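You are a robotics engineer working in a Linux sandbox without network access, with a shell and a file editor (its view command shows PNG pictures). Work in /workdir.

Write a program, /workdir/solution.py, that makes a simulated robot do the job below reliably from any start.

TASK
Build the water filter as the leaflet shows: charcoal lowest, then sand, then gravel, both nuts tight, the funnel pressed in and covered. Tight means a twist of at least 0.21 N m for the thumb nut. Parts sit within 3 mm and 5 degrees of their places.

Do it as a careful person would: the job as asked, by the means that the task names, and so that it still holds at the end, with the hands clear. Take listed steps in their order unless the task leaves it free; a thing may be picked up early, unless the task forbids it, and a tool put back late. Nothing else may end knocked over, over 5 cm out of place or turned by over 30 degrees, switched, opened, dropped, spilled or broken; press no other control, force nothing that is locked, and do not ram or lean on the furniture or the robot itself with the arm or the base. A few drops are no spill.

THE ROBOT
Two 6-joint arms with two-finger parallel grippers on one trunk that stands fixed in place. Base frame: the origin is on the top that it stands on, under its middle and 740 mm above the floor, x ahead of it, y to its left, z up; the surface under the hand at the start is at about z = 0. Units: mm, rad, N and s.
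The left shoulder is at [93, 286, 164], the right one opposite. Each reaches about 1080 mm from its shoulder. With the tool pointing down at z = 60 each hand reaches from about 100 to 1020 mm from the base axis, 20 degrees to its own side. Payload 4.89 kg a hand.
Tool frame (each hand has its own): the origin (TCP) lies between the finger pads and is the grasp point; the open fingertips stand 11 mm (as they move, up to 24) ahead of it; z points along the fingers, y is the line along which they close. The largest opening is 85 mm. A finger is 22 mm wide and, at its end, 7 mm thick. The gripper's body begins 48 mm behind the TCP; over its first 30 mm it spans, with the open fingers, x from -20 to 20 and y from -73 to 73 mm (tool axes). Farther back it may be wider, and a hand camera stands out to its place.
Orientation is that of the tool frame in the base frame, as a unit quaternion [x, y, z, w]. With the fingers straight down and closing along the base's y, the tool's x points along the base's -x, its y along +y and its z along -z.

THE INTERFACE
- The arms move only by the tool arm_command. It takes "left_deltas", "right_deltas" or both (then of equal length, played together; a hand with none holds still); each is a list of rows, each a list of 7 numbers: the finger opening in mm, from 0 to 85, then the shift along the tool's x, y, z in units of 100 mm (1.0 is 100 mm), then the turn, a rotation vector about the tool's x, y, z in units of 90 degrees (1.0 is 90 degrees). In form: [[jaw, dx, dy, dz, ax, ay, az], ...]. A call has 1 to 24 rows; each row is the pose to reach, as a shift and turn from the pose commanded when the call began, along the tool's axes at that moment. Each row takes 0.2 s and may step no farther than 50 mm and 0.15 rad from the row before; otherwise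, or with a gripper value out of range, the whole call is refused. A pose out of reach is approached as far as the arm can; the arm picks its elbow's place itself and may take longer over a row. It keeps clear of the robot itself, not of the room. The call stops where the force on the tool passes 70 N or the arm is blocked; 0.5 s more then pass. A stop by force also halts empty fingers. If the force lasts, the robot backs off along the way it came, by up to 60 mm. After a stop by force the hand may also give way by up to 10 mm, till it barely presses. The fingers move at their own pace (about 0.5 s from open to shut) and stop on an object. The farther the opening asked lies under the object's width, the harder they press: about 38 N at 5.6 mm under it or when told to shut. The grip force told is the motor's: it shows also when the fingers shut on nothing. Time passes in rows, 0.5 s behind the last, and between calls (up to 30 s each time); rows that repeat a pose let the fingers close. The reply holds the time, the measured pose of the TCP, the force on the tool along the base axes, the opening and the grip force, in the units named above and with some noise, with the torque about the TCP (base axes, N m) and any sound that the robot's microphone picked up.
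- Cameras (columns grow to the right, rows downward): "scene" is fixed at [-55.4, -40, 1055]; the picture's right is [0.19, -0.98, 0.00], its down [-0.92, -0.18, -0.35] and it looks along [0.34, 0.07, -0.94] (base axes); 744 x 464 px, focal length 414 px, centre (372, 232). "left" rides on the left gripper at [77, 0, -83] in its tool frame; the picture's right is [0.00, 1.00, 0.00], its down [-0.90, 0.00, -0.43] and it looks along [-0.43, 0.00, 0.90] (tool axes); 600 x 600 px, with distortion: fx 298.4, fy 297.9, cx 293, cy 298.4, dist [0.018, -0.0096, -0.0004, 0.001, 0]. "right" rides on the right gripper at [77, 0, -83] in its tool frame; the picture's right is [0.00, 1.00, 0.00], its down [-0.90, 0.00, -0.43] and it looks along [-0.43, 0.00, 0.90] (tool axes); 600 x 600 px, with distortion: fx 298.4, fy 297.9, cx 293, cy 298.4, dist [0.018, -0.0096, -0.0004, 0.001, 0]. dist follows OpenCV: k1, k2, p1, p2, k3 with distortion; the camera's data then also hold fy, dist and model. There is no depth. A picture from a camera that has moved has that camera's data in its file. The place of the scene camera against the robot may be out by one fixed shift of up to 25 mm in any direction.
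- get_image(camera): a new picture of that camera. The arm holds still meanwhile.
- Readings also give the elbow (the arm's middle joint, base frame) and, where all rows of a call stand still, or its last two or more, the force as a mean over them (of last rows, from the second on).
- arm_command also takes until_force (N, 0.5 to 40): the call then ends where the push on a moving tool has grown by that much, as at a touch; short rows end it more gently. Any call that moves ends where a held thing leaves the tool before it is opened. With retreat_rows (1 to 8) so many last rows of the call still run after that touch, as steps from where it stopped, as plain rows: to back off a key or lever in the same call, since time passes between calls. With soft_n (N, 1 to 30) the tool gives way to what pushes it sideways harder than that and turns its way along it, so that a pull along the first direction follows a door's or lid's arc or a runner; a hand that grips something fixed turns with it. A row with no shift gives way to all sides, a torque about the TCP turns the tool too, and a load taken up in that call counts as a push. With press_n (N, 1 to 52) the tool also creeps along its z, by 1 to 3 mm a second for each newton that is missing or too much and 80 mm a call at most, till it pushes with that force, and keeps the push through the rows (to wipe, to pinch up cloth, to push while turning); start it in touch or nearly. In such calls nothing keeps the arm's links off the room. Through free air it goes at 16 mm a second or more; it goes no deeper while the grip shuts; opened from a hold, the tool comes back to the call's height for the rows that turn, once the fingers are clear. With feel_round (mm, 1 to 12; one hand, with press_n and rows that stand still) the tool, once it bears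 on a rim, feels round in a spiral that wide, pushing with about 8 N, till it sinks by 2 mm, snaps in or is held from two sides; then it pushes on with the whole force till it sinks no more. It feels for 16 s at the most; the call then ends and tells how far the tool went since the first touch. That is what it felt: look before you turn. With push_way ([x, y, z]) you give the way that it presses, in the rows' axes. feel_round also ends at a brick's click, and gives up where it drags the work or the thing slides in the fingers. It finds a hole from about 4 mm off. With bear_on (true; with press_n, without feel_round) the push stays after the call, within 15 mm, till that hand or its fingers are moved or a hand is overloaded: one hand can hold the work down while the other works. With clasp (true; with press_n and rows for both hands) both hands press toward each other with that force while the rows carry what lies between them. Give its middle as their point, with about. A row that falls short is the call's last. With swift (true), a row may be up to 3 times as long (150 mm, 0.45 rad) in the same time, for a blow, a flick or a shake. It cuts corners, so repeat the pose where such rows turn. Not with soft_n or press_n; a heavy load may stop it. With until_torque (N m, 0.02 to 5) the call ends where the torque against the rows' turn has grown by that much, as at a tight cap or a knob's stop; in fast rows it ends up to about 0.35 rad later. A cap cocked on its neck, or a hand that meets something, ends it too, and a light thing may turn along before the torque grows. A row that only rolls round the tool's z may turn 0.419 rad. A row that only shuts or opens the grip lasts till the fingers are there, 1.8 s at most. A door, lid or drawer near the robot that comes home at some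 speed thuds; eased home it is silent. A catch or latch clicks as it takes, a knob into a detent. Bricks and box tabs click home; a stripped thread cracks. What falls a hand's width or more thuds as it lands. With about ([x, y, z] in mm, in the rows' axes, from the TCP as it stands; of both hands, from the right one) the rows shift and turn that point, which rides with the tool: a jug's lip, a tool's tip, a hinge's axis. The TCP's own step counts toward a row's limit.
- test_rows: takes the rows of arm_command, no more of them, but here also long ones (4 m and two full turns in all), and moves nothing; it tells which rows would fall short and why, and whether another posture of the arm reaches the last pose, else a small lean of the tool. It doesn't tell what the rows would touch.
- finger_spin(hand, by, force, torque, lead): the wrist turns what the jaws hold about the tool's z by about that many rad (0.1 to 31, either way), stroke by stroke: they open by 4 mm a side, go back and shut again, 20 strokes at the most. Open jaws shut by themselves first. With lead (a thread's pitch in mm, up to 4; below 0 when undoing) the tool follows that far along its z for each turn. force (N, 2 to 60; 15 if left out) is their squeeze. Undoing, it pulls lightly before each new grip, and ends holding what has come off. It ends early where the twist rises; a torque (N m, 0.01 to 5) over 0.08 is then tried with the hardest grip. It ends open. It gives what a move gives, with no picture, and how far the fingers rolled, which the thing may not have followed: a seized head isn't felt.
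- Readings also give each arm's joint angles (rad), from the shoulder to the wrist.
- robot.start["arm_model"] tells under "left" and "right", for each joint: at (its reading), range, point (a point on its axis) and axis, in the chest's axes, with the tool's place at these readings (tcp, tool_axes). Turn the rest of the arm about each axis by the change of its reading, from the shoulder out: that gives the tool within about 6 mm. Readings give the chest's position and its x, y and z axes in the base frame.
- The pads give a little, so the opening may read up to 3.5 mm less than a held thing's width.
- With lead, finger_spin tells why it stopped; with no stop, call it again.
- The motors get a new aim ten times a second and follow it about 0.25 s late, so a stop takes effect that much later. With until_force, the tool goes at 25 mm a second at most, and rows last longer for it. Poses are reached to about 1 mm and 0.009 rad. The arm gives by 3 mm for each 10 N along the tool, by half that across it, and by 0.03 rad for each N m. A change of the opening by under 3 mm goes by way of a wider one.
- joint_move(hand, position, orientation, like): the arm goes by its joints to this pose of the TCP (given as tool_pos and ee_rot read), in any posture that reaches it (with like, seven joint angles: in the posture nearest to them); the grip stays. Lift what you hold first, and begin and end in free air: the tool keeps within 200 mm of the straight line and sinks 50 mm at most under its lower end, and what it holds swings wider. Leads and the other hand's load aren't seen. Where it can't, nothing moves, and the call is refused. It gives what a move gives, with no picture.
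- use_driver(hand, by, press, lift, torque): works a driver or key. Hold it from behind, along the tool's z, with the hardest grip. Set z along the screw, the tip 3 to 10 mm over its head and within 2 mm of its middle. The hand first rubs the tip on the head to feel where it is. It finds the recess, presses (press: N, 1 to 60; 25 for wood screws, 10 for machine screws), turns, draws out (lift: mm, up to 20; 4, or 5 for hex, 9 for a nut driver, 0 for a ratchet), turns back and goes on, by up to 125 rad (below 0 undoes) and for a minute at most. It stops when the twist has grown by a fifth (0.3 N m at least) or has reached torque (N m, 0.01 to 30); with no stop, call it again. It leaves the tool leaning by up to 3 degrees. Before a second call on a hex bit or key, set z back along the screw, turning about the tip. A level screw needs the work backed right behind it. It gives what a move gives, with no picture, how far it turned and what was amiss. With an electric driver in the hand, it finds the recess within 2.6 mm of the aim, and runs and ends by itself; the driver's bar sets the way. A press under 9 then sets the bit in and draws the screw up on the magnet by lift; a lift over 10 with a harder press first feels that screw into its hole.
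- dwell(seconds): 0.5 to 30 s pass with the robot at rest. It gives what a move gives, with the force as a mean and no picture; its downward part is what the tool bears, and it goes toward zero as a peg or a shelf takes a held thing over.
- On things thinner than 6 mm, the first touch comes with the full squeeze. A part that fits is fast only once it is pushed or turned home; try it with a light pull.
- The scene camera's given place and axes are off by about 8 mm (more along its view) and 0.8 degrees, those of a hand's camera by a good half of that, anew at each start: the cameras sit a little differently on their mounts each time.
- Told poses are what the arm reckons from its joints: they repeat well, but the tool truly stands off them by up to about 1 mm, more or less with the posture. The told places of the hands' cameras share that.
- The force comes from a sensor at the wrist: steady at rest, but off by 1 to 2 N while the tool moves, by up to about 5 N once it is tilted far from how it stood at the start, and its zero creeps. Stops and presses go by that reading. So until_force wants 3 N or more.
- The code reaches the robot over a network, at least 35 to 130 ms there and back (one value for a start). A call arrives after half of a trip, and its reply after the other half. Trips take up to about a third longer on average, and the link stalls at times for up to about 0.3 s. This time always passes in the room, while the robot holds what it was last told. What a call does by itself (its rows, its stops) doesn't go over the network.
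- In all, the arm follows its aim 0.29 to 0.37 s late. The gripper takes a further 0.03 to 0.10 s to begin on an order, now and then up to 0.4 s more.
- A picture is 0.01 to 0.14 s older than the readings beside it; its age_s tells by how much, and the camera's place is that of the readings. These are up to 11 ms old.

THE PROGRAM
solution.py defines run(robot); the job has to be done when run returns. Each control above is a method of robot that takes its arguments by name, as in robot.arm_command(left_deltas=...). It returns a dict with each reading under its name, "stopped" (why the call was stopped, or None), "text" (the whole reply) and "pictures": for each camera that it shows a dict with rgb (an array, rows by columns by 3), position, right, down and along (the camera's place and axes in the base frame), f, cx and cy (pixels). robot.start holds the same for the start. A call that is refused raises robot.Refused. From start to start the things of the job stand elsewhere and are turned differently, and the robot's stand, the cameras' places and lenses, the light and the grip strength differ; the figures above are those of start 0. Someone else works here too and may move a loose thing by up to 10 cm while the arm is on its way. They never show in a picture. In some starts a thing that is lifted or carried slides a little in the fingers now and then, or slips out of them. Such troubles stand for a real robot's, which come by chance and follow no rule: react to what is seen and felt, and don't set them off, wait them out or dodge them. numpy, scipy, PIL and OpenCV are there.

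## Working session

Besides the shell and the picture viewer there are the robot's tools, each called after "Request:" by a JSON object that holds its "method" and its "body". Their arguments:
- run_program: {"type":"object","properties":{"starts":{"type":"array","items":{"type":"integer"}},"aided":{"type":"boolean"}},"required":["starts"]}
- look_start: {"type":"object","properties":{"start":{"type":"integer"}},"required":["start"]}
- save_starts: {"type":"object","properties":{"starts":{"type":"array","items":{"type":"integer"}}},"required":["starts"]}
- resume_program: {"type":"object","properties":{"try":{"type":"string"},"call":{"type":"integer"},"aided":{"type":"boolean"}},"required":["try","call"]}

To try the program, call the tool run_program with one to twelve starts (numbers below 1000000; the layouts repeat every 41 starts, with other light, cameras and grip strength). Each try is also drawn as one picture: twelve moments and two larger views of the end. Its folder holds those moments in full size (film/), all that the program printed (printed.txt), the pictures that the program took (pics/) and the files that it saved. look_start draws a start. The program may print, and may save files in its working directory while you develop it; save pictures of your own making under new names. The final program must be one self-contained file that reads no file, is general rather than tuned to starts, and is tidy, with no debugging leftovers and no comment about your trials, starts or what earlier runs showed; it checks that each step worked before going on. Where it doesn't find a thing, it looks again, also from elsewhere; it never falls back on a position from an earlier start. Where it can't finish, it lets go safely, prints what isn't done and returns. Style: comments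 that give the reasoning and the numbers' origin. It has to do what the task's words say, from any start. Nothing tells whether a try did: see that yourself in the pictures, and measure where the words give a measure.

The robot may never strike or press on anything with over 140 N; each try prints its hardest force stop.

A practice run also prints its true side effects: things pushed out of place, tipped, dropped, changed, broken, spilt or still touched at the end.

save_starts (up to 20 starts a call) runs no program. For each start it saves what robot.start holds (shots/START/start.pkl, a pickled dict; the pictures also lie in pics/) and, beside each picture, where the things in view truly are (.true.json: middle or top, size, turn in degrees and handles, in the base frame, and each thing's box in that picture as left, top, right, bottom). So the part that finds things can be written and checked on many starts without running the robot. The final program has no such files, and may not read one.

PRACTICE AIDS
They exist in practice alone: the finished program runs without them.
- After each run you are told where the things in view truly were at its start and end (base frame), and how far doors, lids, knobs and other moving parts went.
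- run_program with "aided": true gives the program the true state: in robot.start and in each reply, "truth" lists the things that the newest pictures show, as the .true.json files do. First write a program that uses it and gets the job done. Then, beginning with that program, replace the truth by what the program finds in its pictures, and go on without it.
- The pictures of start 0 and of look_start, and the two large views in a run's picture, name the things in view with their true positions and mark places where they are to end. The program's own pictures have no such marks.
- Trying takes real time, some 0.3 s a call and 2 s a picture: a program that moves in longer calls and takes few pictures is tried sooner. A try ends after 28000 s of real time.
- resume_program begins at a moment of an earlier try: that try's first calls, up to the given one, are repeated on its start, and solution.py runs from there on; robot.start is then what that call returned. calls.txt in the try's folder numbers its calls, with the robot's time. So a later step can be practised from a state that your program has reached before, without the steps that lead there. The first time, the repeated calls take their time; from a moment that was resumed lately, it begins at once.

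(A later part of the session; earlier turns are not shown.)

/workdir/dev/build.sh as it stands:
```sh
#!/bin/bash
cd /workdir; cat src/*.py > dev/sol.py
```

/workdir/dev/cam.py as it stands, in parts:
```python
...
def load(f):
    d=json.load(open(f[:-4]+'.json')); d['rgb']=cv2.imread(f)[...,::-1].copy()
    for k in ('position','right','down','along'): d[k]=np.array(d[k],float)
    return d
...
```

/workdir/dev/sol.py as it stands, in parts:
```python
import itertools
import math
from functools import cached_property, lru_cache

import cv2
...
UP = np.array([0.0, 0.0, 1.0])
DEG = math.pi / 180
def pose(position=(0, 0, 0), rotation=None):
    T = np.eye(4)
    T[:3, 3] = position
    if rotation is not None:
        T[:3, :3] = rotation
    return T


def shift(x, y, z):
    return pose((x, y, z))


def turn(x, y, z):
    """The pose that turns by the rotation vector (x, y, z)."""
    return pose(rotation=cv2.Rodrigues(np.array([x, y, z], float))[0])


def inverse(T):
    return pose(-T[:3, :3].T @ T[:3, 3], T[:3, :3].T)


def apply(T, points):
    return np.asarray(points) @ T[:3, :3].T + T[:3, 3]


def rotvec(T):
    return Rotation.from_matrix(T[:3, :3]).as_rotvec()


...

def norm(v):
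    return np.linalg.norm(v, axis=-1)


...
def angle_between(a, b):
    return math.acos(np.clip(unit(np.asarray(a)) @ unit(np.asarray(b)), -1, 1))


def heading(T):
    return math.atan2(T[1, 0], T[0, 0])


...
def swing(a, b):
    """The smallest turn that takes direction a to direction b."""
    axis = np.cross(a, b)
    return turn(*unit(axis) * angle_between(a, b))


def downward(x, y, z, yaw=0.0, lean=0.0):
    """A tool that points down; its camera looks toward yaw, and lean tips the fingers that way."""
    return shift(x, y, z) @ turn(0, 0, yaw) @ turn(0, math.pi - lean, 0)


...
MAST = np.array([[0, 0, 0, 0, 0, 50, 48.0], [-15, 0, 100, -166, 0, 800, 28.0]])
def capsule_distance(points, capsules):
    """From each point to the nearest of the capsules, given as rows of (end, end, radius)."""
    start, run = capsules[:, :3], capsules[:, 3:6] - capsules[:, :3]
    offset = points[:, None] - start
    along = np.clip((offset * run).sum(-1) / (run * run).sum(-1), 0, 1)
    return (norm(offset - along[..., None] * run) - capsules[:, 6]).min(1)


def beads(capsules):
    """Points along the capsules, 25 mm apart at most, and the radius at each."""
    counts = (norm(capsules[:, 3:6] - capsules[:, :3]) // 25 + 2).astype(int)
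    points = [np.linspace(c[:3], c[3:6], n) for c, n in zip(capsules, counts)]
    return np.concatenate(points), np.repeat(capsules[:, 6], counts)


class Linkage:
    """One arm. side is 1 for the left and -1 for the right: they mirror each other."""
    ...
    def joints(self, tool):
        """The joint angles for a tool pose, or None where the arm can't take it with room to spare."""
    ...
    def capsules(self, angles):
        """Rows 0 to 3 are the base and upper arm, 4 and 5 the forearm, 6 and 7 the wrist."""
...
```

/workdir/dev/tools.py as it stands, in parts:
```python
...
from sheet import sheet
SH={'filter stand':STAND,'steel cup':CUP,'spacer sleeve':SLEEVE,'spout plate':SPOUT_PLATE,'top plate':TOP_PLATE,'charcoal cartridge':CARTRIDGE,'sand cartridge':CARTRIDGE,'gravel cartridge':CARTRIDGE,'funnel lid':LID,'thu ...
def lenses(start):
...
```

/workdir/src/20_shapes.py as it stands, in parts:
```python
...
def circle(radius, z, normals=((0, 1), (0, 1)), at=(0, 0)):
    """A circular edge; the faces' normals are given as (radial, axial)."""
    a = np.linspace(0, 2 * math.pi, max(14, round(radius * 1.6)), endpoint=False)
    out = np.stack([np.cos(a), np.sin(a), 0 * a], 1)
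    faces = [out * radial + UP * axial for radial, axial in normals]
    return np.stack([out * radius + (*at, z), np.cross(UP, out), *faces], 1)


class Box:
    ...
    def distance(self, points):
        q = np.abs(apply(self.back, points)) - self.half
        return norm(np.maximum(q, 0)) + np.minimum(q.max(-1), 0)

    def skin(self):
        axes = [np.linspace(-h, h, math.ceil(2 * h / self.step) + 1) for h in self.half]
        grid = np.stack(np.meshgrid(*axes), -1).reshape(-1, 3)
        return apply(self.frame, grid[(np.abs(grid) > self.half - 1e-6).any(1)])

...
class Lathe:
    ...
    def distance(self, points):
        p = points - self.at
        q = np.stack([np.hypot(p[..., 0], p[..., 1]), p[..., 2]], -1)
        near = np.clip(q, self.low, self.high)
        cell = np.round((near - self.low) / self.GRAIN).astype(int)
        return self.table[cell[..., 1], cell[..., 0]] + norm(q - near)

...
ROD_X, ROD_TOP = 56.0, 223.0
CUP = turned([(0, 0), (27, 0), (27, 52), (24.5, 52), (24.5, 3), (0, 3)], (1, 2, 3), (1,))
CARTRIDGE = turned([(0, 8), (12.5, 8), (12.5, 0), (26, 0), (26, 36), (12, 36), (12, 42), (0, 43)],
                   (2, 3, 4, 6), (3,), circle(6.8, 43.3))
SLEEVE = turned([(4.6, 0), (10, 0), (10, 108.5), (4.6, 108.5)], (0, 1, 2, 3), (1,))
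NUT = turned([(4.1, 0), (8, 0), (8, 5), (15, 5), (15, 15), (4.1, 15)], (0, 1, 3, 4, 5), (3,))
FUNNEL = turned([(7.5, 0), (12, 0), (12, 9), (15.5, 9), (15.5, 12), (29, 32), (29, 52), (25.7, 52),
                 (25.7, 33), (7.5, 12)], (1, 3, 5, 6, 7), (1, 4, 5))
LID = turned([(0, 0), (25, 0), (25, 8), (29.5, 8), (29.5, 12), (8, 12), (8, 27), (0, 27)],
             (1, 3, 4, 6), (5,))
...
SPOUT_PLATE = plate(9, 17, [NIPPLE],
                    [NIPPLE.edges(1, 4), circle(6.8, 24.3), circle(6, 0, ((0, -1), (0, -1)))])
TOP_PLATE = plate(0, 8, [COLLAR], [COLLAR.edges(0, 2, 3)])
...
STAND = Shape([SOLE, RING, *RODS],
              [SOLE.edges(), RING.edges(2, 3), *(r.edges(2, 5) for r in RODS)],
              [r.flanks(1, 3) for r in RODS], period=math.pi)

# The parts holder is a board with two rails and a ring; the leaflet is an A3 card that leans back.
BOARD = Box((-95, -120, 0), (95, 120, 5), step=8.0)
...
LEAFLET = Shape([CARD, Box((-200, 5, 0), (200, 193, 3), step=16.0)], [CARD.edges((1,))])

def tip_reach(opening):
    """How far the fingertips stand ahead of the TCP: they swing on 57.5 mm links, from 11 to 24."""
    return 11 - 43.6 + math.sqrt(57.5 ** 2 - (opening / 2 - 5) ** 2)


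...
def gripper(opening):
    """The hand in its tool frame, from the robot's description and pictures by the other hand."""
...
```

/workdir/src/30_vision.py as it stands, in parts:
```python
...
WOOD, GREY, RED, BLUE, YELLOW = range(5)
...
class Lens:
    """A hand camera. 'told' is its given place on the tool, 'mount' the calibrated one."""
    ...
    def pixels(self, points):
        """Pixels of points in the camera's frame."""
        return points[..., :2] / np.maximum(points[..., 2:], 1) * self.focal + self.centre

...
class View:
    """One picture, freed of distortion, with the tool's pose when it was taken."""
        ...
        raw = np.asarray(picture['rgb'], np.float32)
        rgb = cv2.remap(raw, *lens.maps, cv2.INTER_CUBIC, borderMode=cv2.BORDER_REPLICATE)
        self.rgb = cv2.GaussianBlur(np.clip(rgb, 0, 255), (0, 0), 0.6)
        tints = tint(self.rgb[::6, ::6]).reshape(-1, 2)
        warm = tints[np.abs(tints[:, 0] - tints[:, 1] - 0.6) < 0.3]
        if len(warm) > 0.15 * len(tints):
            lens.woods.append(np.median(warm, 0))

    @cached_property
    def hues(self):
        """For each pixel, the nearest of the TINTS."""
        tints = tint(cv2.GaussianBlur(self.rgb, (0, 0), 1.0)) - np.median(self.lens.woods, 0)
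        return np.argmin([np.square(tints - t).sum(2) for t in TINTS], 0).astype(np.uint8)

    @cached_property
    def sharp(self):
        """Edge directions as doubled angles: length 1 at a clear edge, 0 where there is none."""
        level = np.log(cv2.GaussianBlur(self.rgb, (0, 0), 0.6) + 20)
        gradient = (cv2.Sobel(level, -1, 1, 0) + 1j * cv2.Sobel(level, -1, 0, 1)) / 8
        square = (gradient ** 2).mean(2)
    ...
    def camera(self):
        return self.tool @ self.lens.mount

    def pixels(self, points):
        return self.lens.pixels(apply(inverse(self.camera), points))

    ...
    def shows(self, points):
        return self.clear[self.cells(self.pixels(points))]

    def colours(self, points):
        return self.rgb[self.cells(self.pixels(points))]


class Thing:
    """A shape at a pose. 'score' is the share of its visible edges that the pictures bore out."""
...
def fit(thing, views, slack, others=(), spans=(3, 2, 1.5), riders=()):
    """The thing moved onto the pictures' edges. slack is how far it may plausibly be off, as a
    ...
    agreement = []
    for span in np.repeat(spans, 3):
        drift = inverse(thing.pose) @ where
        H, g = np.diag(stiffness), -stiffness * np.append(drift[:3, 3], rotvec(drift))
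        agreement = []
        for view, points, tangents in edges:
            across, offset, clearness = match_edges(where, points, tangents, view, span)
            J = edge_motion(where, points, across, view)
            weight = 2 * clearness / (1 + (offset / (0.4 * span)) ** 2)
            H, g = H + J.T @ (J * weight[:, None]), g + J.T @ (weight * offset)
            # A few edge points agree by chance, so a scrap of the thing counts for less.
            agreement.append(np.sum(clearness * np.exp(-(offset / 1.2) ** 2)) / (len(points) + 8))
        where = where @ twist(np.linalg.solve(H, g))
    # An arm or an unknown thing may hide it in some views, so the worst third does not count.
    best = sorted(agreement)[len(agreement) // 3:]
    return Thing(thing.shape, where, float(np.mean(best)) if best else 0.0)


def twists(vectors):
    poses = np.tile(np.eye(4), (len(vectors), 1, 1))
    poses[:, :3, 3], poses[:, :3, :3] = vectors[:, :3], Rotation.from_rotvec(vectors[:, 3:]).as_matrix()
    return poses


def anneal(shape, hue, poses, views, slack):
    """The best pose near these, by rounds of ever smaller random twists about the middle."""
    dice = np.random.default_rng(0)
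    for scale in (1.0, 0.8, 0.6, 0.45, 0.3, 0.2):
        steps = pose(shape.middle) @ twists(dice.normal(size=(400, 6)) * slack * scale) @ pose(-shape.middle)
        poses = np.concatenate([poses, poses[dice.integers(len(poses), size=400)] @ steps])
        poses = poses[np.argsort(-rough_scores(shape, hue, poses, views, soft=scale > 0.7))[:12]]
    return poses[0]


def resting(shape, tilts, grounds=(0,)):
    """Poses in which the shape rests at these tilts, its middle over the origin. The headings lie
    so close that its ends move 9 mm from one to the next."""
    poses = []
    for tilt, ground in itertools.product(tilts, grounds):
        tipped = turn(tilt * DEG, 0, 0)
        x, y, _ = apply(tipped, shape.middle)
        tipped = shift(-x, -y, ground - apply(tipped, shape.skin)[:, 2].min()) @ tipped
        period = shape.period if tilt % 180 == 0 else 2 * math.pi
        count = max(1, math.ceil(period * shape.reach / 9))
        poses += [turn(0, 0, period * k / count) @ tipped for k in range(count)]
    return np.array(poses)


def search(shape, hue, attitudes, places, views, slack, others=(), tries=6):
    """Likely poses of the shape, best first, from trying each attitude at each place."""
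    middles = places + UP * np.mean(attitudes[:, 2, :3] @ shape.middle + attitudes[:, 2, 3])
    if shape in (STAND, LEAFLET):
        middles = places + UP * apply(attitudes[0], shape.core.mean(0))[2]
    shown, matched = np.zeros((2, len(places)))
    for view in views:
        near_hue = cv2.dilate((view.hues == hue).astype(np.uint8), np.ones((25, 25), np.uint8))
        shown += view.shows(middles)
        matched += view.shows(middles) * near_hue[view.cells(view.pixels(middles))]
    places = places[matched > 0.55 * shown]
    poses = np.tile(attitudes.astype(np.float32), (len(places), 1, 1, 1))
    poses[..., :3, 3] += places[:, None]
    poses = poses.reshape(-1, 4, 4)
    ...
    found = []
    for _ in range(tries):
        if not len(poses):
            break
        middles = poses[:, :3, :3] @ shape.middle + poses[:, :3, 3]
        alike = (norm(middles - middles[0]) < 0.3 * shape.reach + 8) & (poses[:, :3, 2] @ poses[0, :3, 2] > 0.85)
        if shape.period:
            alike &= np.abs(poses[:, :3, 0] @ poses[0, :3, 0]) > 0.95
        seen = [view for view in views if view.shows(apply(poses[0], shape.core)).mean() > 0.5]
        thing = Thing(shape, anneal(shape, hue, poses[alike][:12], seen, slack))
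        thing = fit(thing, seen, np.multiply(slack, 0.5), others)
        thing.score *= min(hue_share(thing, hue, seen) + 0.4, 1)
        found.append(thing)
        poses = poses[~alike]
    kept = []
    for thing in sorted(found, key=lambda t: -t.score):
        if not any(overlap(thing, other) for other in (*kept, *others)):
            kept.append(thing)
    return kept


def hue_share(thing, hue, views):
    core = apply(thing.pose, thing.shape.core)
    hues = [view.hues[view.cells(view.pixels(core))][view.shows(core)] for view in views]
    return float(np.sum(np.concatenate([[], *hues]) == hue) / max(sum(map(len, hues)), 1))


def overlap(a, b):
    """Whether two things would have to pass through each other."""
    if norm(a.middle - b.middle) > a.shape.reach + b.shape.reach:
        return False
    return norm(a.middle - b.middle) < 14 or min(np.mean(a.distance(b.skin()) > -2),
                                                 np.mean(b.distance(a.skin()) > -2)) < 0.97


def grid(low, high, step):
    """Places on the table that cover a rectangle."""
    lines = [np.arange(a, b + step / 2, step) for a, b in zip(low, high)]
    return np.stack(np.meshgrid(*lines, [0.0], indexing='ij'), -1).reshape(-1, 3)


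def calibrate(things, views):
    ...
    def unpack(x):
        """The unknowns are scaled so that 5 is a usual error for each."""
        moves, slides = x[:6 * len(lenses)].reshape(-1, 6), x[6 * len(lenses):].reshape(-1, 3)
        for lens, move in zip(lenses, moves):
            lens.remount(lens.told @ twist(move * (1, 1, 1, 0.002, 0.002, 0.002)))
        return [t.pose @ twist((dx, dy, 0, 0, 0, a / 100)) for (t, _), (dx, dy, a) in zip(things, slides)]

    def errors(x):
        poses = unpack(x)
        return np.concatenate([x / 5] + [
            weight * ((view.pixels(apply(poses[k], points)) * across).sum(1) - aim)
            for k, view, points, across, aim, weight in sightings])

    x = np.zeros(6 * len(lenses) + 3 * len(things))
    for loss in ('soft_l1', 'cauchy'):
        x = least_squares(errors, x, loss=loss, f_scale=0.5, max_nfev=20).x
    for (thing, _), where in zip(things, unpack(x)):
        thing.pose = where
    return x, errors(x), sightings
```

```bash
cd /workdir; cp -r src /tmp/src_old; python3 - <<'E'
import re
p='src/20_shapes.py'; s=open(p).read()
a=s.index("# The parts holder is a board"); b=s.index("def tip_reach")
s=s[:a].rstrip()+"\n\n\n"+s[b:]
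open(p,'w').write(s)

p='src/10_geom.py'; s=open(p).read()
s=s.replace("import math\n","import math\nfrom dataclasses import dataclass\n")
s=s.replace('''def norm(v):''','''def twists(vectors):
    poses = np.tile(np.eye(4), (len(vectors), 1, 1))
    poses[:, :3, 3], poses[:, :3, :3] = vectors[:, :3], Rotation.from_rotvec(vectors[:, 3:]).as_matrix()
    return poses


def norm(v):''')
open(p,'w').write(s)

p='src/30_vision.py'; s=open(p).read()
a=s.index("def twists(vectors):"); b=s.index("def anneal")
s=s[:a]+s[b:]
s=s.replace('''    def skin(self):
        return apply(self.pose, self.shape.skin)
''','''    @cached_property
    def skin(self):
        return apply(self.pose, self.shape.skin)
''').replace("b.skin()","b.skin").replace("a.skin()","a.skin")
s=s.replace('''            weight = 2 * clearness / (1 + (offset / (0.4 * span)) ** 2)
''','''            # Neighbouring points err alike, so a view counts for 30 measurements at most.
            weight = 2 * clearness / (1 + (offset / (0.4 * span)) ** 2) * min(30 / len(points), 1)
''')
s=s.replace('''    middles = places + UP * np.mean(attitudes[:, 2, :3] @ shape.middle + attitudes[:, 2, 3])
    if shape in (STAND, LEAFLET):
        middles = places + UP * apply(attitudes[0], shape.core.mean(0))[2]
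''','''    middles = places + UP * np.mean(attitudes[:, 2, :3] @ shape.core.mean(0) + attitudes[:, 2, 3])
''')
s=s.replace('''        seen = [view for view in views if view.shows(apply(poses[0], shape.core)).mean() > 0.5]
        thing = Thing(shape, anneal(shape, hue, poses[alike][:12], seen, slack))
        thing = fit(thing, seen, np.multiply(slack, 0.5), others)
        thing.score *= min(hue_share(thing, hue, seen) + 0.4, 1)
        found.append(thing)
''','''        found.append(locate(shape, hue, poses[alike][:12], views, slack, others))
''')
s=s.replace('''def resting(shape''','''def locate(shape, hue, guesses, views, slack, others=()):
    """The thing as the views show it near these guessed poses."""
    views = [view for view in views if view.shows(apply(guesses[0], shape.core)).mean() > 0.5]
    thing = Thing(shape, anneal(shape, hue, np.array(guesses), views, slack))
    thing = fit(thing, views, np.multiply(slack, 0.5), others)
    thing.score *= min(hue_share(thing, hue, views) + 0.4, 1)
    return thing


def resting(shape''')
s=s.replace('''    for (thing, _), where in zip(things, unpack(x)):
        thing.pose = where
    return x, errors(x), sightings
''','''    return [(Thing(thing.shape, where), hue) for (thing, hue), where in zip(things, unpack(x))]
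''')
open(p,'w').write(s)
E
cat > src/45_hand.py <<'E'
# ---------------------------------------------------------------------------------------------
# One hand: its moves, its grip and its camera.
# ---------------------------------------------------------------------------------------------

class Setback(Exception):
    """A step went amiss in a way that a fresh look and another try may mend."""


def line(start, end, step=45.0):
    """Poses along the straight way, a row apart: a row may be 50 mm and 0.15 rad long."""
    move = inverse(start) @ end
    move = np.append(move[:3, 3], rotvec(move))
    count = max(1, math.ceil(norm(move[:3]) / step), math.ceil(norm(move[3:]) / 0.14))
    return list(start @ twists(np.linspace(0 * move, move, count + 1)[1:]))


class Hand:
    """'aim' is the commanded pose, from which rows count; 'load' is what the jaws hold, as a
    thing in the tool's frame."""

    def __init__(self, robot, name, side):
        self.robot, self.name, self.side = robot, name, side
        self.reply = robot.start
        model = robot.start['arm_model'][name]
        self.linkage = Linkage(model, robot.start['chest position'], side)
        self.aim = pose(self.read('tool_pos'), Rotation.from_matrix(np.transpose(model['tool_axes'])).as_matrix())
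        self.lens = Lens(robot.start['pictures'][name], self.aim)
        self.jaw, self.load, self.held_width = 85.0, None, 0.0

    def read(self, what):
        return np.array(self.reply[f'{self.name}_{what}'], float)

    @property
    def measured(self):
        return pose(self.read('tool_pos'), Rotation.from_quat(self.read('ee_rot')).as_matrix())

    @property
    def opening(self):
        return round(self.held_width if self.load else self.jaw)

    def resync(self):
        """Takes the aim from the readings. The arm sags by a few mrad, which would add up if it
        were taken over each time, so the aim keeps its orientation unless that is plainly off."""
        measured = self.measured
        if norm(rotvec(inverse(self.aim) @ measured)) < 0.015:
            measured[:3, :3] = self.aim[:3, :3]
        self.aim = measured

    def send(self, poses, **options):
        """One call. Returns whether it ended at a touch."""
        steps = inverse(self.aim) @ np.array(poses)
        rows = [[self.jaw, *(s[:3, 3] / 100).tolist(), *(rotvec(s) / (math.pi / 2)).tolist()] for s in steps]
        self.reply = self.robot.arm_command(**{f'{self.name}_deltas': rows}, **options)
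        self.aim = poses[-1]
        stopped = self.reply['stopped'] or ('out of reach' if 'out of reach' in self.reply['text'] else '')
        if stopped:
            self.resync()
        if self.load and ('left the tool' in stopped or self.read('width') < self.held_width - 8):
            self.load = None
            raise Setback('it left the fingers')
        if stopped and 'as much as was asked' not in stopped:
            raise Setback(stopped)
        return bool(stopped)

    def play(self, poses, **options):
        """Runs through poses that lie a row apart. Returns whether a touch ended it."""
        while poses:
            # A row's turn counts from the call's start, so a call keeps short of half a turn.
            turns = [norm(rotvec(inverse(self.aim) @ p)) for p in poses[:24]]
            count = next((k for k, angle in enumerate(turns) if angle > 2.4), len(turns))
            if self.send(poses[:count], **options):
                return True
            poses = poses[count:]
        return False

    def move(self, *goals, step=45.0):
        corners = (self.aim, *goals)
        self.play([p for a, b in zip(corners, goals) for p in line(a, b, step)])

    def probe(self, goal, step=5.0):
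        """Moves till the goal or a touch, and tells which. The arm stops 0.25 s late and gives
        3 mm for 10 N, so rows of 5 mm meet a thing with some 25 N and rows of 1.5 mm with 10."""
        return self.play(line(self.aim, goal, step), until_force=4)

    def rise(self, height):
        """Straight up, the first 20 mm slowly. The last rows let the lagging arm catch up."""
        top = shift(0, 0, height) @ self.aim
        clear = shift(0, 0, min(height, 20)) @ self.aim
        self.play([*line(self.aim, clear, 10), *line(clear, top), top])

    def press(self, force, **options):
        """Pushes along the fingers, then eases off by as much as the arm gave (0.35 mm a newton)."""
        self.send([self.aim] * 8, press_n=force, **options)
        push = max(-self.read('wrist_force') @ self.aim[:3, 2] - 1, 0)
        self.move(self.aim @ shift(0, 0, -0.35 * push))
        self.settle()

    def open(self, opening):
        self.jaw, self.load = float(opening), None
        self.send([self.aim])

    def shut(self):
        """Grips as firmly as the gripper can, and returns the width of what it holds."""
        self.jaw = 0.0
        self.send([self.aim])
        self.held_width = float(self.read('width'))
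        return self.held_width

    def settle(self):
        self.reply = self.robot.dwell(seconds=0.6)
        self.resync()

    def look(self):
        self.settle()
        picture = self.robot.get_image(camera=self.name)['pictures'][self.name]
        return View(self.lens, picture, self.read('width'))


E
cat > src/50_room.py <<'E'
# ---------------------------------------------------------------------------------------------
# The parts in the leaflet's order, and the table with all that stands on it.
# ---------------------------------------------------------------------------------------------

@dataclass(eq=False)
class Part:
    name: str
    shape: Shape
    hue: int
    seat: tuple     # x and z of its foot in the stand's frame
    entry: float    # how far over its seat it first meets the filter
    width: float    # the diameter by which it is held ...
    pinch: float    # ... the height of that place in the part ...
    depth: float    # ... and how far past it the fingertips go
    tilts: tuple    # the tilts, in degrees, at which it can come to rest other than upright

    def grip(self, spin, lean):
        """A tool pose in the part's frame; with no lean the fingers point down the part's axis."""
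        return downward(0, 0, self.pinch, spin, lean) @ shift(0, 0, self.depth - tip_reach(self.width))

    def seats(self):
        """Its seat in the stand's frame, at each turn that it may have there."""
        x, z = self.seat
        count = 2 if self.shape.period else 24
        return [shift(x, 0, z) @ turn(0, 0, 2 * math.pi * k / count) for k in range(count)]

    @property
    def slack(self):
        """How far a coarse guess at its pose may be off. Plates often lean on the parts holder."""
        return (4, 4, 4, 0.2, 0.08, 0.05) if self.shape.period else (4, 4, 2, 0.04, 0.04, 0)


# The seats follow from the parts' heights, stacked on the sole and on the rods' shoulders. The
# plates are held by their round bosses, which leaves the hand free to turn clear of the rods.
PARTS = (
    Part('cup', CUP, GREY, (0, 12), 6, 54, 42, 9, (90, 180)),
    Part('spout plate', SPOUT_PLATE, GREY, (0, 71), 143, 23, 20.5, 2.8, (180,)),
    Part('charcoal', CARTRIDGE, GREY, (0, 88), 7, 52, 27, 7, (90, 180)),
    Part('sand', CARTRIDGE, YELLOW, (0, 124), 7, 52, 27, 7, (90, 180)),
    Part('gravel', CARTRIDGE, GREY, (0, 160), 7, 52, 27, 7, (90, 180)),
    Part('first sleeve', SLEEVE, GREY, (ROD_X, 88), 135, 20, 90, 10, (90,)),
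    Part('second sleeve', SLEEVE, GREY, (-ROD_X, 88), 135, 20, 90, 10, (90,)),
    Part('top plate', TOP_PLATE, BLUE, (0, 196.5), 26.5, 32, 14, 4.5, (180,)),
    Part('first nut', NUT, YELLOW, (ROD_X, 212), 11, 30, 10, 5.5, (35, 90, 180)),
    Part('second nut', NUT, YELLOW, (-ROD_X, 212), 11, 30, 10, 5.5, (35, 90, 180)),
    Part('funnel', FUNNEL, RED, (0, 205.8), 9, 58, 42, 9, (62, 180)),
    Part('lid', LID, GREY, (0, 249.8), 8, 16, 19.5, 6, (145,)),
)
NAMED = {part.name: part for part in PARTS}

PLACES = grid((-20, -560), (660, 640), 7)   # the table between the robot and the wall
TALL = 290.0                                # over the leaflet, the tallest thing on the table
WALL_X = 715.0
BELIEVED = 0.36                             # the score from which a fit counts as a sighting


class Relief:
    """How high unknown things may stand over each place: up to the lowest point through which some
    picture shows the table's wood. What no picture clears counts as tall."""
    LOW, HIGH, CELL = (-120, -720), (760, 760), 10

    def __init__(self, views=(), known=()):
        self.places = grid(self.LOW, self.HIGH, self.CELL)
        self.size = np.subtract(self.HIGH, self.LOW) // self.CELL + 1
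        heights = np.full(len(self.places), TALL)
        for view in views:
            wood = cv2.erode(((view.hues == WOOD) & view.clear).astype(np.uint8), np.ones((3, 3), np.uint8))
            for z in np.arange(0, TALL, 15):
                heights[(heights > z) & (wood[view.cells(view.pixels(self.places + z * UP))] > 0)] = z
        modelled = np.zeros(self.size, bool)
        for thing in known:
            modelled[self.cells(thing.skin)] = True
        heights = heights.reshape(self.size) * ~ndimage.binary_dilation(modelled, iterations=2)
        self.heights = ndimage.maximum_filter(heights, 3)

    def cells(self, points):
        index = np.round((points[:, :2] - self.LOW) / self.CELL).astype(int)
        return tuple(np.clip(index, 0, self.size - 1).T)

    def depth(self, points):
        """How deep under it each point lies."""
        return self.heights[self.cells(points)] - points[:, 2]

    def free_places(self, things):
        """Places on bare table, each with its distance from the nearest thing."""
        taken = self.heights > 0
        for thing in things:
            taken[self.cells(thing.skin)] = True
        return self.places, self.CELL * ndimage.distance_transform_edt(~taken).ravel()


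class Table:
    """What the pictures have shown. 'loose' gives the thing for each part whose place is known,
    'seated' the pose in the stand's frame for each part that is built in."""

    def __init__(self):
        self.stand, self.loose, self.seated = None, {}, {}
        self.relief = Relief()

    def riders(self, but=None):
        return [Thing(part.shape, self.stand.pose @ seat) for part, seat in self.seated.items() if part is not but]

    def things(self, but=None):
        loose = [thing for part, thing in self.loose.items() if part is not but]
        return [self.stand, *self.riders(but), *loose] if self.stand else loose

    def find_stand(self, views):
        found = search(STAND, GREY, resting(STAND, [0]), grid((40, -300), (540, 300), 7), views,
                       (4, 4, 0, 0, 0, 0.04), tries=3)
        if not found or found[0].score < 0.8 * BELIEVED:
            raise Setback('the stand is not to be seen')
        self.stand = found[0]

    def calibrate(self, views):
        """Sets the cameras' mounts right by the stand and the cartridges, which are plain to see."""
        self.find_stand(views)
        marks = [(self.stand, GREY)]
        for hue, count in ((YELLOW, 1), (GREY, 2)):
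            found = search(CARTRIDGE, hue, resting(CARTRIDGE, [0]), PLACES, views, (4, 4, 0, 0, 0, 0),
                           [self.stand], tries=2 * count + 1)
            marks += [(thing, hue) for thing in found[:count]]
        self.stand = calibrate(calibrate(marks, views), views)[0][0]

    def sight_stand(self, views, others=()):
        """The stand as these views show it. It may float by the cameras' own errors in height and
        tilt, so that those drop out against a part seen in the same picture."""
        seen = fit(self.stand, views, (4, 4, 1, 0.004, 0.004, 0.03), others, (5, 3, 2, 1.5), self.riders())
        if seen.score < 0.8 * BELIEVED:
            self.stand = None
            raise Setback('the stand is not where it was')
        x, y, _ = apply(seen.pose, STAND.middle)
        self.stand = Thing(STAND, shift(x, y, 0) @ turn(0, 0, heading(seen.pose)), seen.score)
        return seen

    def take_stock(self, views):
        """Confirms what is known, and searches for the rest."""
        if not self.stand:
            self.find_stand(views)
        self.sight_stand(views)
        for part, thing in list(self.loose.items()):
            self.loose[part] = locate(part.shape, part.hue, [thing.pose], views, part.slack, self.things(part))
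            if self.loose[part].score < BELIEVED:
                del self.loose[part]
        # Coloured parts come first, then the grey ones from the most to the least distinct.
        for name in ('sand', 'top plate', 'funnel', 'first nut', 'charcoal', 'spout plate', 'first sleeve',
                     'lid', 'cup'):
            kind = NAMED[name]
            missing = [part for part in PARTS if (part.shape, part.hue) == (kind.shape, kind.hue)
                       and part not in self.loose and part not in self.seated]
            if missing:
                found = self.search_for(kind, len(missing), views)
                if name == 'charcoal':
                    found.sort(key=lambda thing: filling_brightness(thing, views))
                self.loose.update(zip(missing, found))
        self.relief = Relief(views, self.things())

    def search_for(self, part, count, views):
        """The likeliest things of the part's kind: upright ones, or else ones that lie."""
        found = []
        grounds = (0, 12) if part.shape.period else (2,)
        for tilts in ((0,), part.tilts):
            found += search(part.shape, part.hue, resting(part.shape, tilts, grounds), PLACES, views,
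                            part.slack, self.things(), tries=2 * count + 3)
            found = distinct([thing for thing in found if thing.score > BELIEVED])[:count]
            if sum(thing.score > 1.3 * BELIEVED for thing in found) == count:
                break
        return found


def filling_brightness(cartridge, views):
    """A cartridge's top against its white nipple: charcoal gives about -1.3 and gravel -0.5."""
    top, nipple = (apply(cartridge.pose, circle(r, z)[:, 0]) for r, z in ((20, 36), (9.3, 43)))
    return np.median([np.log(view.colours(top).mean() / view.colours(nipple).mean())
                      for view in views if view.shows(top).all()] or [0])


E
python3 - <<'E'
p='/workdir/src/30_vision.py'; s=open(p).read()
s=s.replace('''    kept = []
    for thing in sorted(found, key=lambda t: -t.score):
        if not any(overlap(thing, other) for other in (*kept, *others)):
            kept.append(thing)
    return kept
''','''    return distinct(found, others)


def distinct(things, others=()):
    """The things, best first, without those that a better one or one of the others rules out."""
    kept = []
    for thing in sorted(things, key=lambda t: -t.score):
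        if not any(overlap(thing, other) for other in (*kept, *others)):
            kept.append(thing)
    return kept
''')
open(p,'w').write(s)
E
cat > src/60_job.py <<'E'
# ---------------------------------------------------------------------------------------------
# The job. One hand works at a time while the other arm is swung back out of its way.
# ---------------------------------------------------------------------------------------------

# Where the left hand takes its pictures, as x, y and yaw; the right hand mirrors them. Together
# they show nearly all of the table from three or more sides.
VIEWPOINTS = ((290, 300, -150), (290, 300, -90), (360, 160, -60), (430, 230, -30), (290, 230, 90),
              (290, 300, 120))
PARKED = np.array([-2.6, -0.25, 1.45, 1.2, math.pi / 2, 0.0])
HOVER = 90.0        # this far behind a grip, the part is in the middle of the hand's picture
SPINS = np.arange(24) * 15 * DEG
TRIES = 6


class Job:
    def __init__(self, robot):
        self.robot = robot
        self.hands = (Hand(robot, 'left', 1), Hand(robot, 'right', -1))
        self.hand = self.hands[0]
        self.table = Table()
        self.calibrated = False

    # ----- Room to move -----

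    def gap(self, hand, tool, opening, things, load=None):
        """The least room that the arm, the hand and its load have at this pose."""
        angles = hand.linkage.joints(tool)
        if angles is None:
            return -math.inf
        links = hand.linkage.capsules(angles)
        parked = next(h for h in self.hands if h is not hand).linkage.capsules(PARKED)
        bodies = [Thing(gripper(opening), tool)] + ([Thing(load.shape, tool @ load.pose)] if load else [])
        skin = np.concatenate([body.skin for body in bodies])
        (wrist, wrist_girth), (arm, arm_girth) = beads(links[5:]), beads(links[2:])
        # The robot blocks a move that comes within some 40 mm of its arms' capsules.
        gaps = [capsule_distance(skin[::3], np.vstack([links[:4], parked])).min() - 42,
                (capsule_distance(wrist, links[:3]) - wrist_girth).min() - 42,
                (capsule_distance(arm, parked) - arm_girth).min() - 42,
                capsule_distance(skin[::3], MAST).min() - 5,
                (capsule_distance(arm, MAST) - arm_girth).min() - 5,
                WALL_X - max(skin[:, 0].max(), (arm[:, 0] + arm_girth).max()),
                (arm[:, 2] - arm_girth).min() - 10,
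                # The table's height is known far better than any thing's place.
                4 * bodies[0].skin[:, 2].min()]
        for thing in things:
            for body in bodies:
                near = thing.skin[norm(thing.skin - body.middle) < body.shape.reach + 15]
                if len(near):
                    gaps.append(body.distance(near).min())
            if capsule_distance(thing.middle[None], links[4:])[0] < thing.shape.reach + 25:
                gaps.append(capsule_distance(thing.skin[::4], links[4:]).min() - 10)
        return min(gaps)

    def intrusion(self, hand, tool, opening, load=None):
        """How deep the points of the hand, its load and the forearm lie under the relief."""
        points, girth = beads(hand.linkage.capsules(hand.linkage.joints(tool))[4:])
        rims = [points + girth[:, None] * way for way in (*np.eye(3)[:2], *-np.eye(3))]
        skins = [gripper(opening).skin] + ([load.skin] if load else [])
        return self.table.relief.depth(np.concatenate([apply(tool, np.concatenate(skins)), *rims]))

    def route(self, start, goal):
        """A way straight up, across by the joints and straight down, as low as clears all things."""
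        hand, things = self.hand, self.table.things()

        def gap(tool):
            return self.gap(hand, tool, hand.opening, things, hand.load)

        def clear(tool):
            return gap(tool) > 0 and self.intrusion(hand, tool, hand.opening, hand.load).max() < -15 \
                and gap(shift(0, 0, -15) @ tool) > min(gap(tool), 12) - 4

        for level in np.arange(min(start[2, 3], goal[2, 3]), 640, 30):
            ends = [shift(0, 0, max(level - end[2, 3], 0)) @ end for end in (start, goal)]
            first, last = map(hand.linkage.joints, ends)
            if first is None or last is None:
                continue
            rough = np.array([hand.linkage.tool(q)[:3, 3] for q in np.linspace(first, last, 9)])
            turned = np.abs(last - first)[[0, 3, 4, 5]].max() + norm(rotvec(inverse(ends[0]) @ ends[1]))
            count = math.ceil(max(8 * norm(np.diff(rough, axis=0)).max() / 22, turned / 0.13, 1))
            sweep = [hand.linkage.tool(q) for q in np.linspace(first, last, 2 * math.ceil(count / 2) + 1)]
            if all(map(clear, sweep)):
                # The arm lags and would cut the corners, so they are held for two rows.
                return [*[ends[0]] * 2, *sweep[2::2], ends[1], goal]
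        return None

    def travel(self, goal):
        hand = self.hand
        way = self.route(hand.aim, goal)
        if not way:
            middle = downward(350, hand.side * 200, 420)
            legs = self.route(hand.aim, middle), self.route(middle, goal)
            if not all(legs):
                raise Setback('no free way')
            way = legs[0] + legs[1]
        hand.move(*way)

    def park(self):
        self.travel(self.hand.linkage.tool(PARKED))

    def work_with(self, hand):
        if hand is not self.hand:
            self.park()
            self.hand = hand

    def begin(self):
        """The hands start close over the leaflet: up first, then each to its own side."""
        for hand in self.hands:
            hand.rise(400 - hand.aim[2, 3])
            hand.move(downward(450, hand.side * 450, 400))
        self.hand = self.hands[1]
        self.work_with(self.hands[0])

    # ----- Looking -----

    def survey(self):
        views = []
        for hand in sorted(self.hands, key=lambda h: h is not self.hand):
            self.work_with(hand)
            hand.jaw = 85.0
            for x, y, yaw in VIEWPOINTS:
                self.travel(downward(x, hand.side * y, 330, hand.side * yaw * DEG, -0.25))
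                views.append(hand.look())
        if not self.calibrated:
            self.table.calibrate(views)
            self.calibrated = True
        self.table.take_stock(views)

    def sight_load(self, part):
        """Sees the held part and the stand in one picture. Returns the stand as seen."""
        hand = self.hand
        view = hand.look()
        expected = Thing(part.shape, view.tool @ hand.load.pose)
        spin = 0.05 if part.shape.period else 0
        seen = fit(expected, [view], (2, 2, 1, 0.02, 0.02, spin), spans=(5, 3, 2, 1.5))
        # It may have slid in the fingers; that is believed where it fits plainly better.
        slid = locate(part.shape, part.hue, [expected.pose], [view], (5, 5, 5, 0.15, 0.15, 2 * spin))
        if slid.score > seen.score + 0.05:
            seen = slid
        if seen.score > 0.8 * BELIEVED:
            hand.load = Thing(part.shape, inverse(view.tool) @ seen.pose)
        return self.table.sight_stand([view], [seen])

    # ----- Taking a part -----

    def best_seat(self, hand, part, held):
        """The room that the hand has at the best of the part's seats, and that seat. held is the
        part's pose in the tool's frame. All of the filter stands upright, so the way down is
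        nowhere narrower than at its end."""
        things = self.table.things(part)
        options = []
        for seat in part.seats():
            tool = self.table.stand.pose @ seat @ inverse(held)
            top = shift(0, 0, self.clear_height(part)) @ tool
            gap = min(self.gap(hand, t, round(part.width + 8), things) for t in (tool, top))
            if gap > 1.5:
                roll = abs(hand.linkage.joints(tool)[5])
                unknown = np.maximum(self.intrusion(hand, tool, round(part.width)), 0).mean()
                options.append((min(gap, 12) - 0.3 * roll - unknown, gap, seat))
        return max(options, key=lambda option: option[0])[1:] if options else (0, None)

    @staticmethod
    def clear_height(part):
        """How far over its seat the part is well clear of the rods and of the filter."""
        return max(ROD_TOP - part.seat[1], part.entry) + 28

    def plan_grip(self, part):
        """The hand and the grip for a loose part. A grip along its axis lets it go straight to its
        seat; a leaning one serves to stand it up on a better place."""
        thing, things = self.table.loose[part], self.table.things(part)
        opening = round(part.width + 14)
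        seat_gaps = {}
        for leans in ((0,), (-20, 20, -45, 45, -62, 62)):
            options = []
            for hand, spin, lean in itertools.product(self.hands, SPINS, leans):
                grip = part.grip(spin, lean * DEG)
                tool = thing.pose @ grip
                if tool[2, 2] > -0.4 or Thing(gripper(opening), grip).distance(part.shape.skin).min() < 0:
                    continue
                gap = min(self.gap(hand, tool @ shift(0, 0, -back), opening, things) for back in (0, 45, HOVER))
                if gap < 1.5:
                    continue
                key = hand, lean, spin if part.shape.period else 0
                if key not in seat_gaps:
                    seat_gaps[key] = 0 if lean else self.best_seat(hand, part, inverse(grip))[0]
                unknown = np.maximum(self.intrusion(hand, tool, opening), 0).mean()
                worth = (min(gap, 12) + 2 * min(seat_gaps[key], 10) - 4 * unknown + 2 * (hand is self.hand)
                         - 0.3 * abs(hand.linkage.joints(tool)[5]) - 4 * (lean * DEG) ** 2 - 4 * tool[2, 2])
                options.append((worth, hand, grip))
            if options:
                return max(options, key=lambda option: option[0])[1:]
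        raise Setback('no hand can grip it where it lies')

    def pick(self, part):
        hand, grip = self.plan_grip(part)
        self.work_with(hand)
        planned = self.table.loose[part]
        hand.jaw = part.width + 14.0
        self.travel(planned.pose @ grip @ shift(0, 0, -HOVER))
        seen = locate(part.shape, part.hue, [planned.pose], [hand.look()], part.slack, self.table.things(part))
        del self.table.loose[part]
        if seen.score < BELIEVED:
            raise Setback('it is not where it was')
        if not part.shape.period:
            seen.pose = pose(seen.pose[:3, 3]) @ swing(planned.pose[:3, 2], seen.pose[:3, 2]) @ pose(rotation=planned.pose[:3, :3])
        if norm(seen.middle - planned.middle) > 6 or angle_between(seen.pose[:3, 2], planned.pose[:3, 2]) > 0.15:
            self.table.loose[part] = seen
            raise Setback('it has moved a little')
        tool = seen.pose @ grip
        hand.move(tool @ shift(0, 0, -HOVER + 15))
        if hand.probe(tool @ shift(0, 0, -5)) or hand.probe(tool, 1.5) and norm(hand.aim[:3, 3] - tool[:3, 3]) > 3:
            raise Setback('the hand met something on its way to the grip')
        if abs(hand.shut() - part.width) > 4:
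            hand.open(part.width + 14)
            raise Setback('the jaws did not close on it as they should')
        hand.load = Thing(part.shape, inverse(grip))
        # 35 mm take a sleeve off its peg.
        hand.rise(35)

    def set_down(self, part):
        """Stands the held part upright on a free place in easy reach of both hands."""
        hand, things = self.hand, self.table.things()
        places, room = self.table.relief.free_places(things)
        worth = np.minimum(room - part.shape.reach, 45) - 0.1 * norm(places - (330, 0, 0))
        for place in places[np.argsort(-worth)[:300:10]]:
            options = []
            for spin in SPINS:
                tool = pose(place) @ turn(0, 0, spin) @ inverse(hand.load.pose)
                gap = min(self.gap(hand, t, round(part.width + 14), things, hand.load)
                          for t in (tool, shift(0, 0, 50) @ tool, tool @ shift(0, 0, -50)))
                if gap > 3:
                    unknown = np.maximum(self.intrusion(hand, tool, hand.opening), 0).mean()
                    options.append((min(gap, 15) - 4 * unknown, tool))
            if options:
                tool = max(options, key=lambda option: option[0])[1]
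                self.travel(shift(0, 0, 50) @ tool)
                hand.probe(shift(0, 0, 8) @ tool) or hand.probe(shift(0, 0, -8) @ tool, 1.5)
                self.table.loose[part] = Thing(part.shape, tool @ hand.load.pose)
                hand.open(part.width + 14)
                hand.move(hand.aim @ shift(0, 0, -50), step=15)
                return
        raise Setback('no free place to stand it on')

    # ----- Building it in -----

    def insert(self, part):
        """Lowers the held part into its seat. Returns that seat, or None if the grip won't do."""
        hand = self.hand
        stand, seat = self.table.stand, self.best_seat(hand, part, hand.load.pose)[1]

        def over(height):
            return stand.pose @ shift(0, 0, height) @ seat @ inverse(hand.load.pose)

        def height():
            return apply(inverse(stand.pose @ seat), (hand.measured @ hand.load.pose)[:3, 3])[2]

        def lower():
            """Slowly where the part meets the filter and where it comes home."""
            for level, step in ((part.entry - 4, 1.5), (7, 5.0), (-4, 1.5)):
                if level < height() and hand.probe(over(level), step):
                    break
            hand.settle()
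            return height() < 0.4 * min(part.entry, 8)

        if seat is None or angle_between(hand.load.pose[:3, 2], -UP) > 15 * DEG:
            return None
        self.travel(over(self.clear_height(part)))
        stand = self.sight_load(part)
        if self.gap(hand, over(0), hand.opening, self.table.things()) < 1.5:
            return None
        hand.move(over(self.clear_height(part) - 10))
        if hand.probe(over(part.entry + 8)):
            raise Setback('it met something over its seat')
        for _ in range(3):
            stand = self.sight_load(part)
            hand.move(over(part.entry + 4), step=5)
            if lower():
                return seat
            hand.press(8, feel_round=4)
            if height() < 0.4 * min(part.entry, 8) or height() < part.entry - 4 and hand.probe(
                    shift(0, 0, -height() - 4) @ hand.aim, 3) and height() < 3:
                return seat
            hand.rise(part.entry + 8 - height())
        raise Setback('it will not go into its seat')

    def inspect(self, part, seat):
        """Looks at a part that was let go in the stand. Returns how far it is off that seat."""
        view = self.hand.look()
        expected = Thing(part.shape, self.table.stand.pose @ seat)
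        place = self.table.sight_stand([view], [expected]).pose @ seat
        seen = fit(Thing(part.shape, place), [view], (2, 2, 3, 0.04, 0.04, 0), self.table.things(part),
                   (6, 3, 2, 1.5))
        if seen.score < 0.8 * BELIEVED:
            raise Setback('it is not to be seen in its seat')
        return inverse(place) @ seen.pose

    def tighten(self, part, seat):
        hand = self.hand
        for _ in range(6):
            hand.reply = self.robot.finger_spin(hand=hand.name, by=31, force=15, torque=0.3, lead=1.25)
            hand.jaw, hand.load = part.width + 15.0, None
            hand.resync()
            if 'rose to the torque' in hand.reply['text']:
                return shift(0, 0, -7.5) @ seat
        raise Setback('it does not come tight')

    def build_in(self, part):
        if part not in self.table.loose or not self.table.stand:
            self.survey()
        if part not in self.table.loose:
            raise Setback('it is not to be seen')
        self.pick(part)
        hand = self.hand
        seat = self.insert(part)
        if seat is None:
            raise Setback('it has to be gripped anew')
        if part.shape is NUT:
            seat = self.tighten(part, seat)
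        if part.shape is FUNNEL:
            hand.press(25)
        hand.open(part.width + 8)
        hand.rise(45)
        off = self.inspect(part, seat)
        if norm(off[:3, 3]) > 4 or angle_between(off[:3, 2], UP) > 6 * DEG:
            raise Setback('it does not sit right')
        self.table.seated[part] = seat
        hand.rise(max(ROD_TOP + 45 - hand.aim[2, 3], 10))

    def recover(self, part):
        """Backs out upward, and stands on the table what the hand still holds."""
        hand = self.hand
        if not hand.load:
            hand.open(min(part.width + 8, 85))
        hand.rise(max(330 - hand.aim[2, 3], 1))
        if hand.load:
            self.set_down(part)

    def install(self, part):
        for attempt in range(TRIES):
            try:
                if attempt:
                    self.recover(part)
                self.build_in(part)
                return True
            except Setback as setback:
                print(f'{part.name}: {setback}')
        return False


def run(robot):
    job = Job(robot)
    job.begin()
    for k, part in enumerate(PARTS):
        if not job.install(part):
            print('Not done:', ', '.join(p.name for p in PARTS[k:]))
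            break
    job.park()
E
dev/build.sh; wc -l dev/sol.py; python3 -c "
import sys; sys.path.insert(0,'dev')
import sol
for n in 'CUP CARTRIDGE SLEEVE NUT FUNNEL LID SPOUT_PLATE STAND'.split(): print(n,len(getattr(sol,n).skin))
print(len(sol.gripper(60).skin),sol.gripper(60).reach)"
```

```text
1423 dev/sol.py
CUP 1086
CARTRIDGE 632
SLEEVE 628
NUT 260
FUNNEL 1000
LID 584
SPOUT_PLATE 991
STAND 3182
2182 119.1140231505748
```

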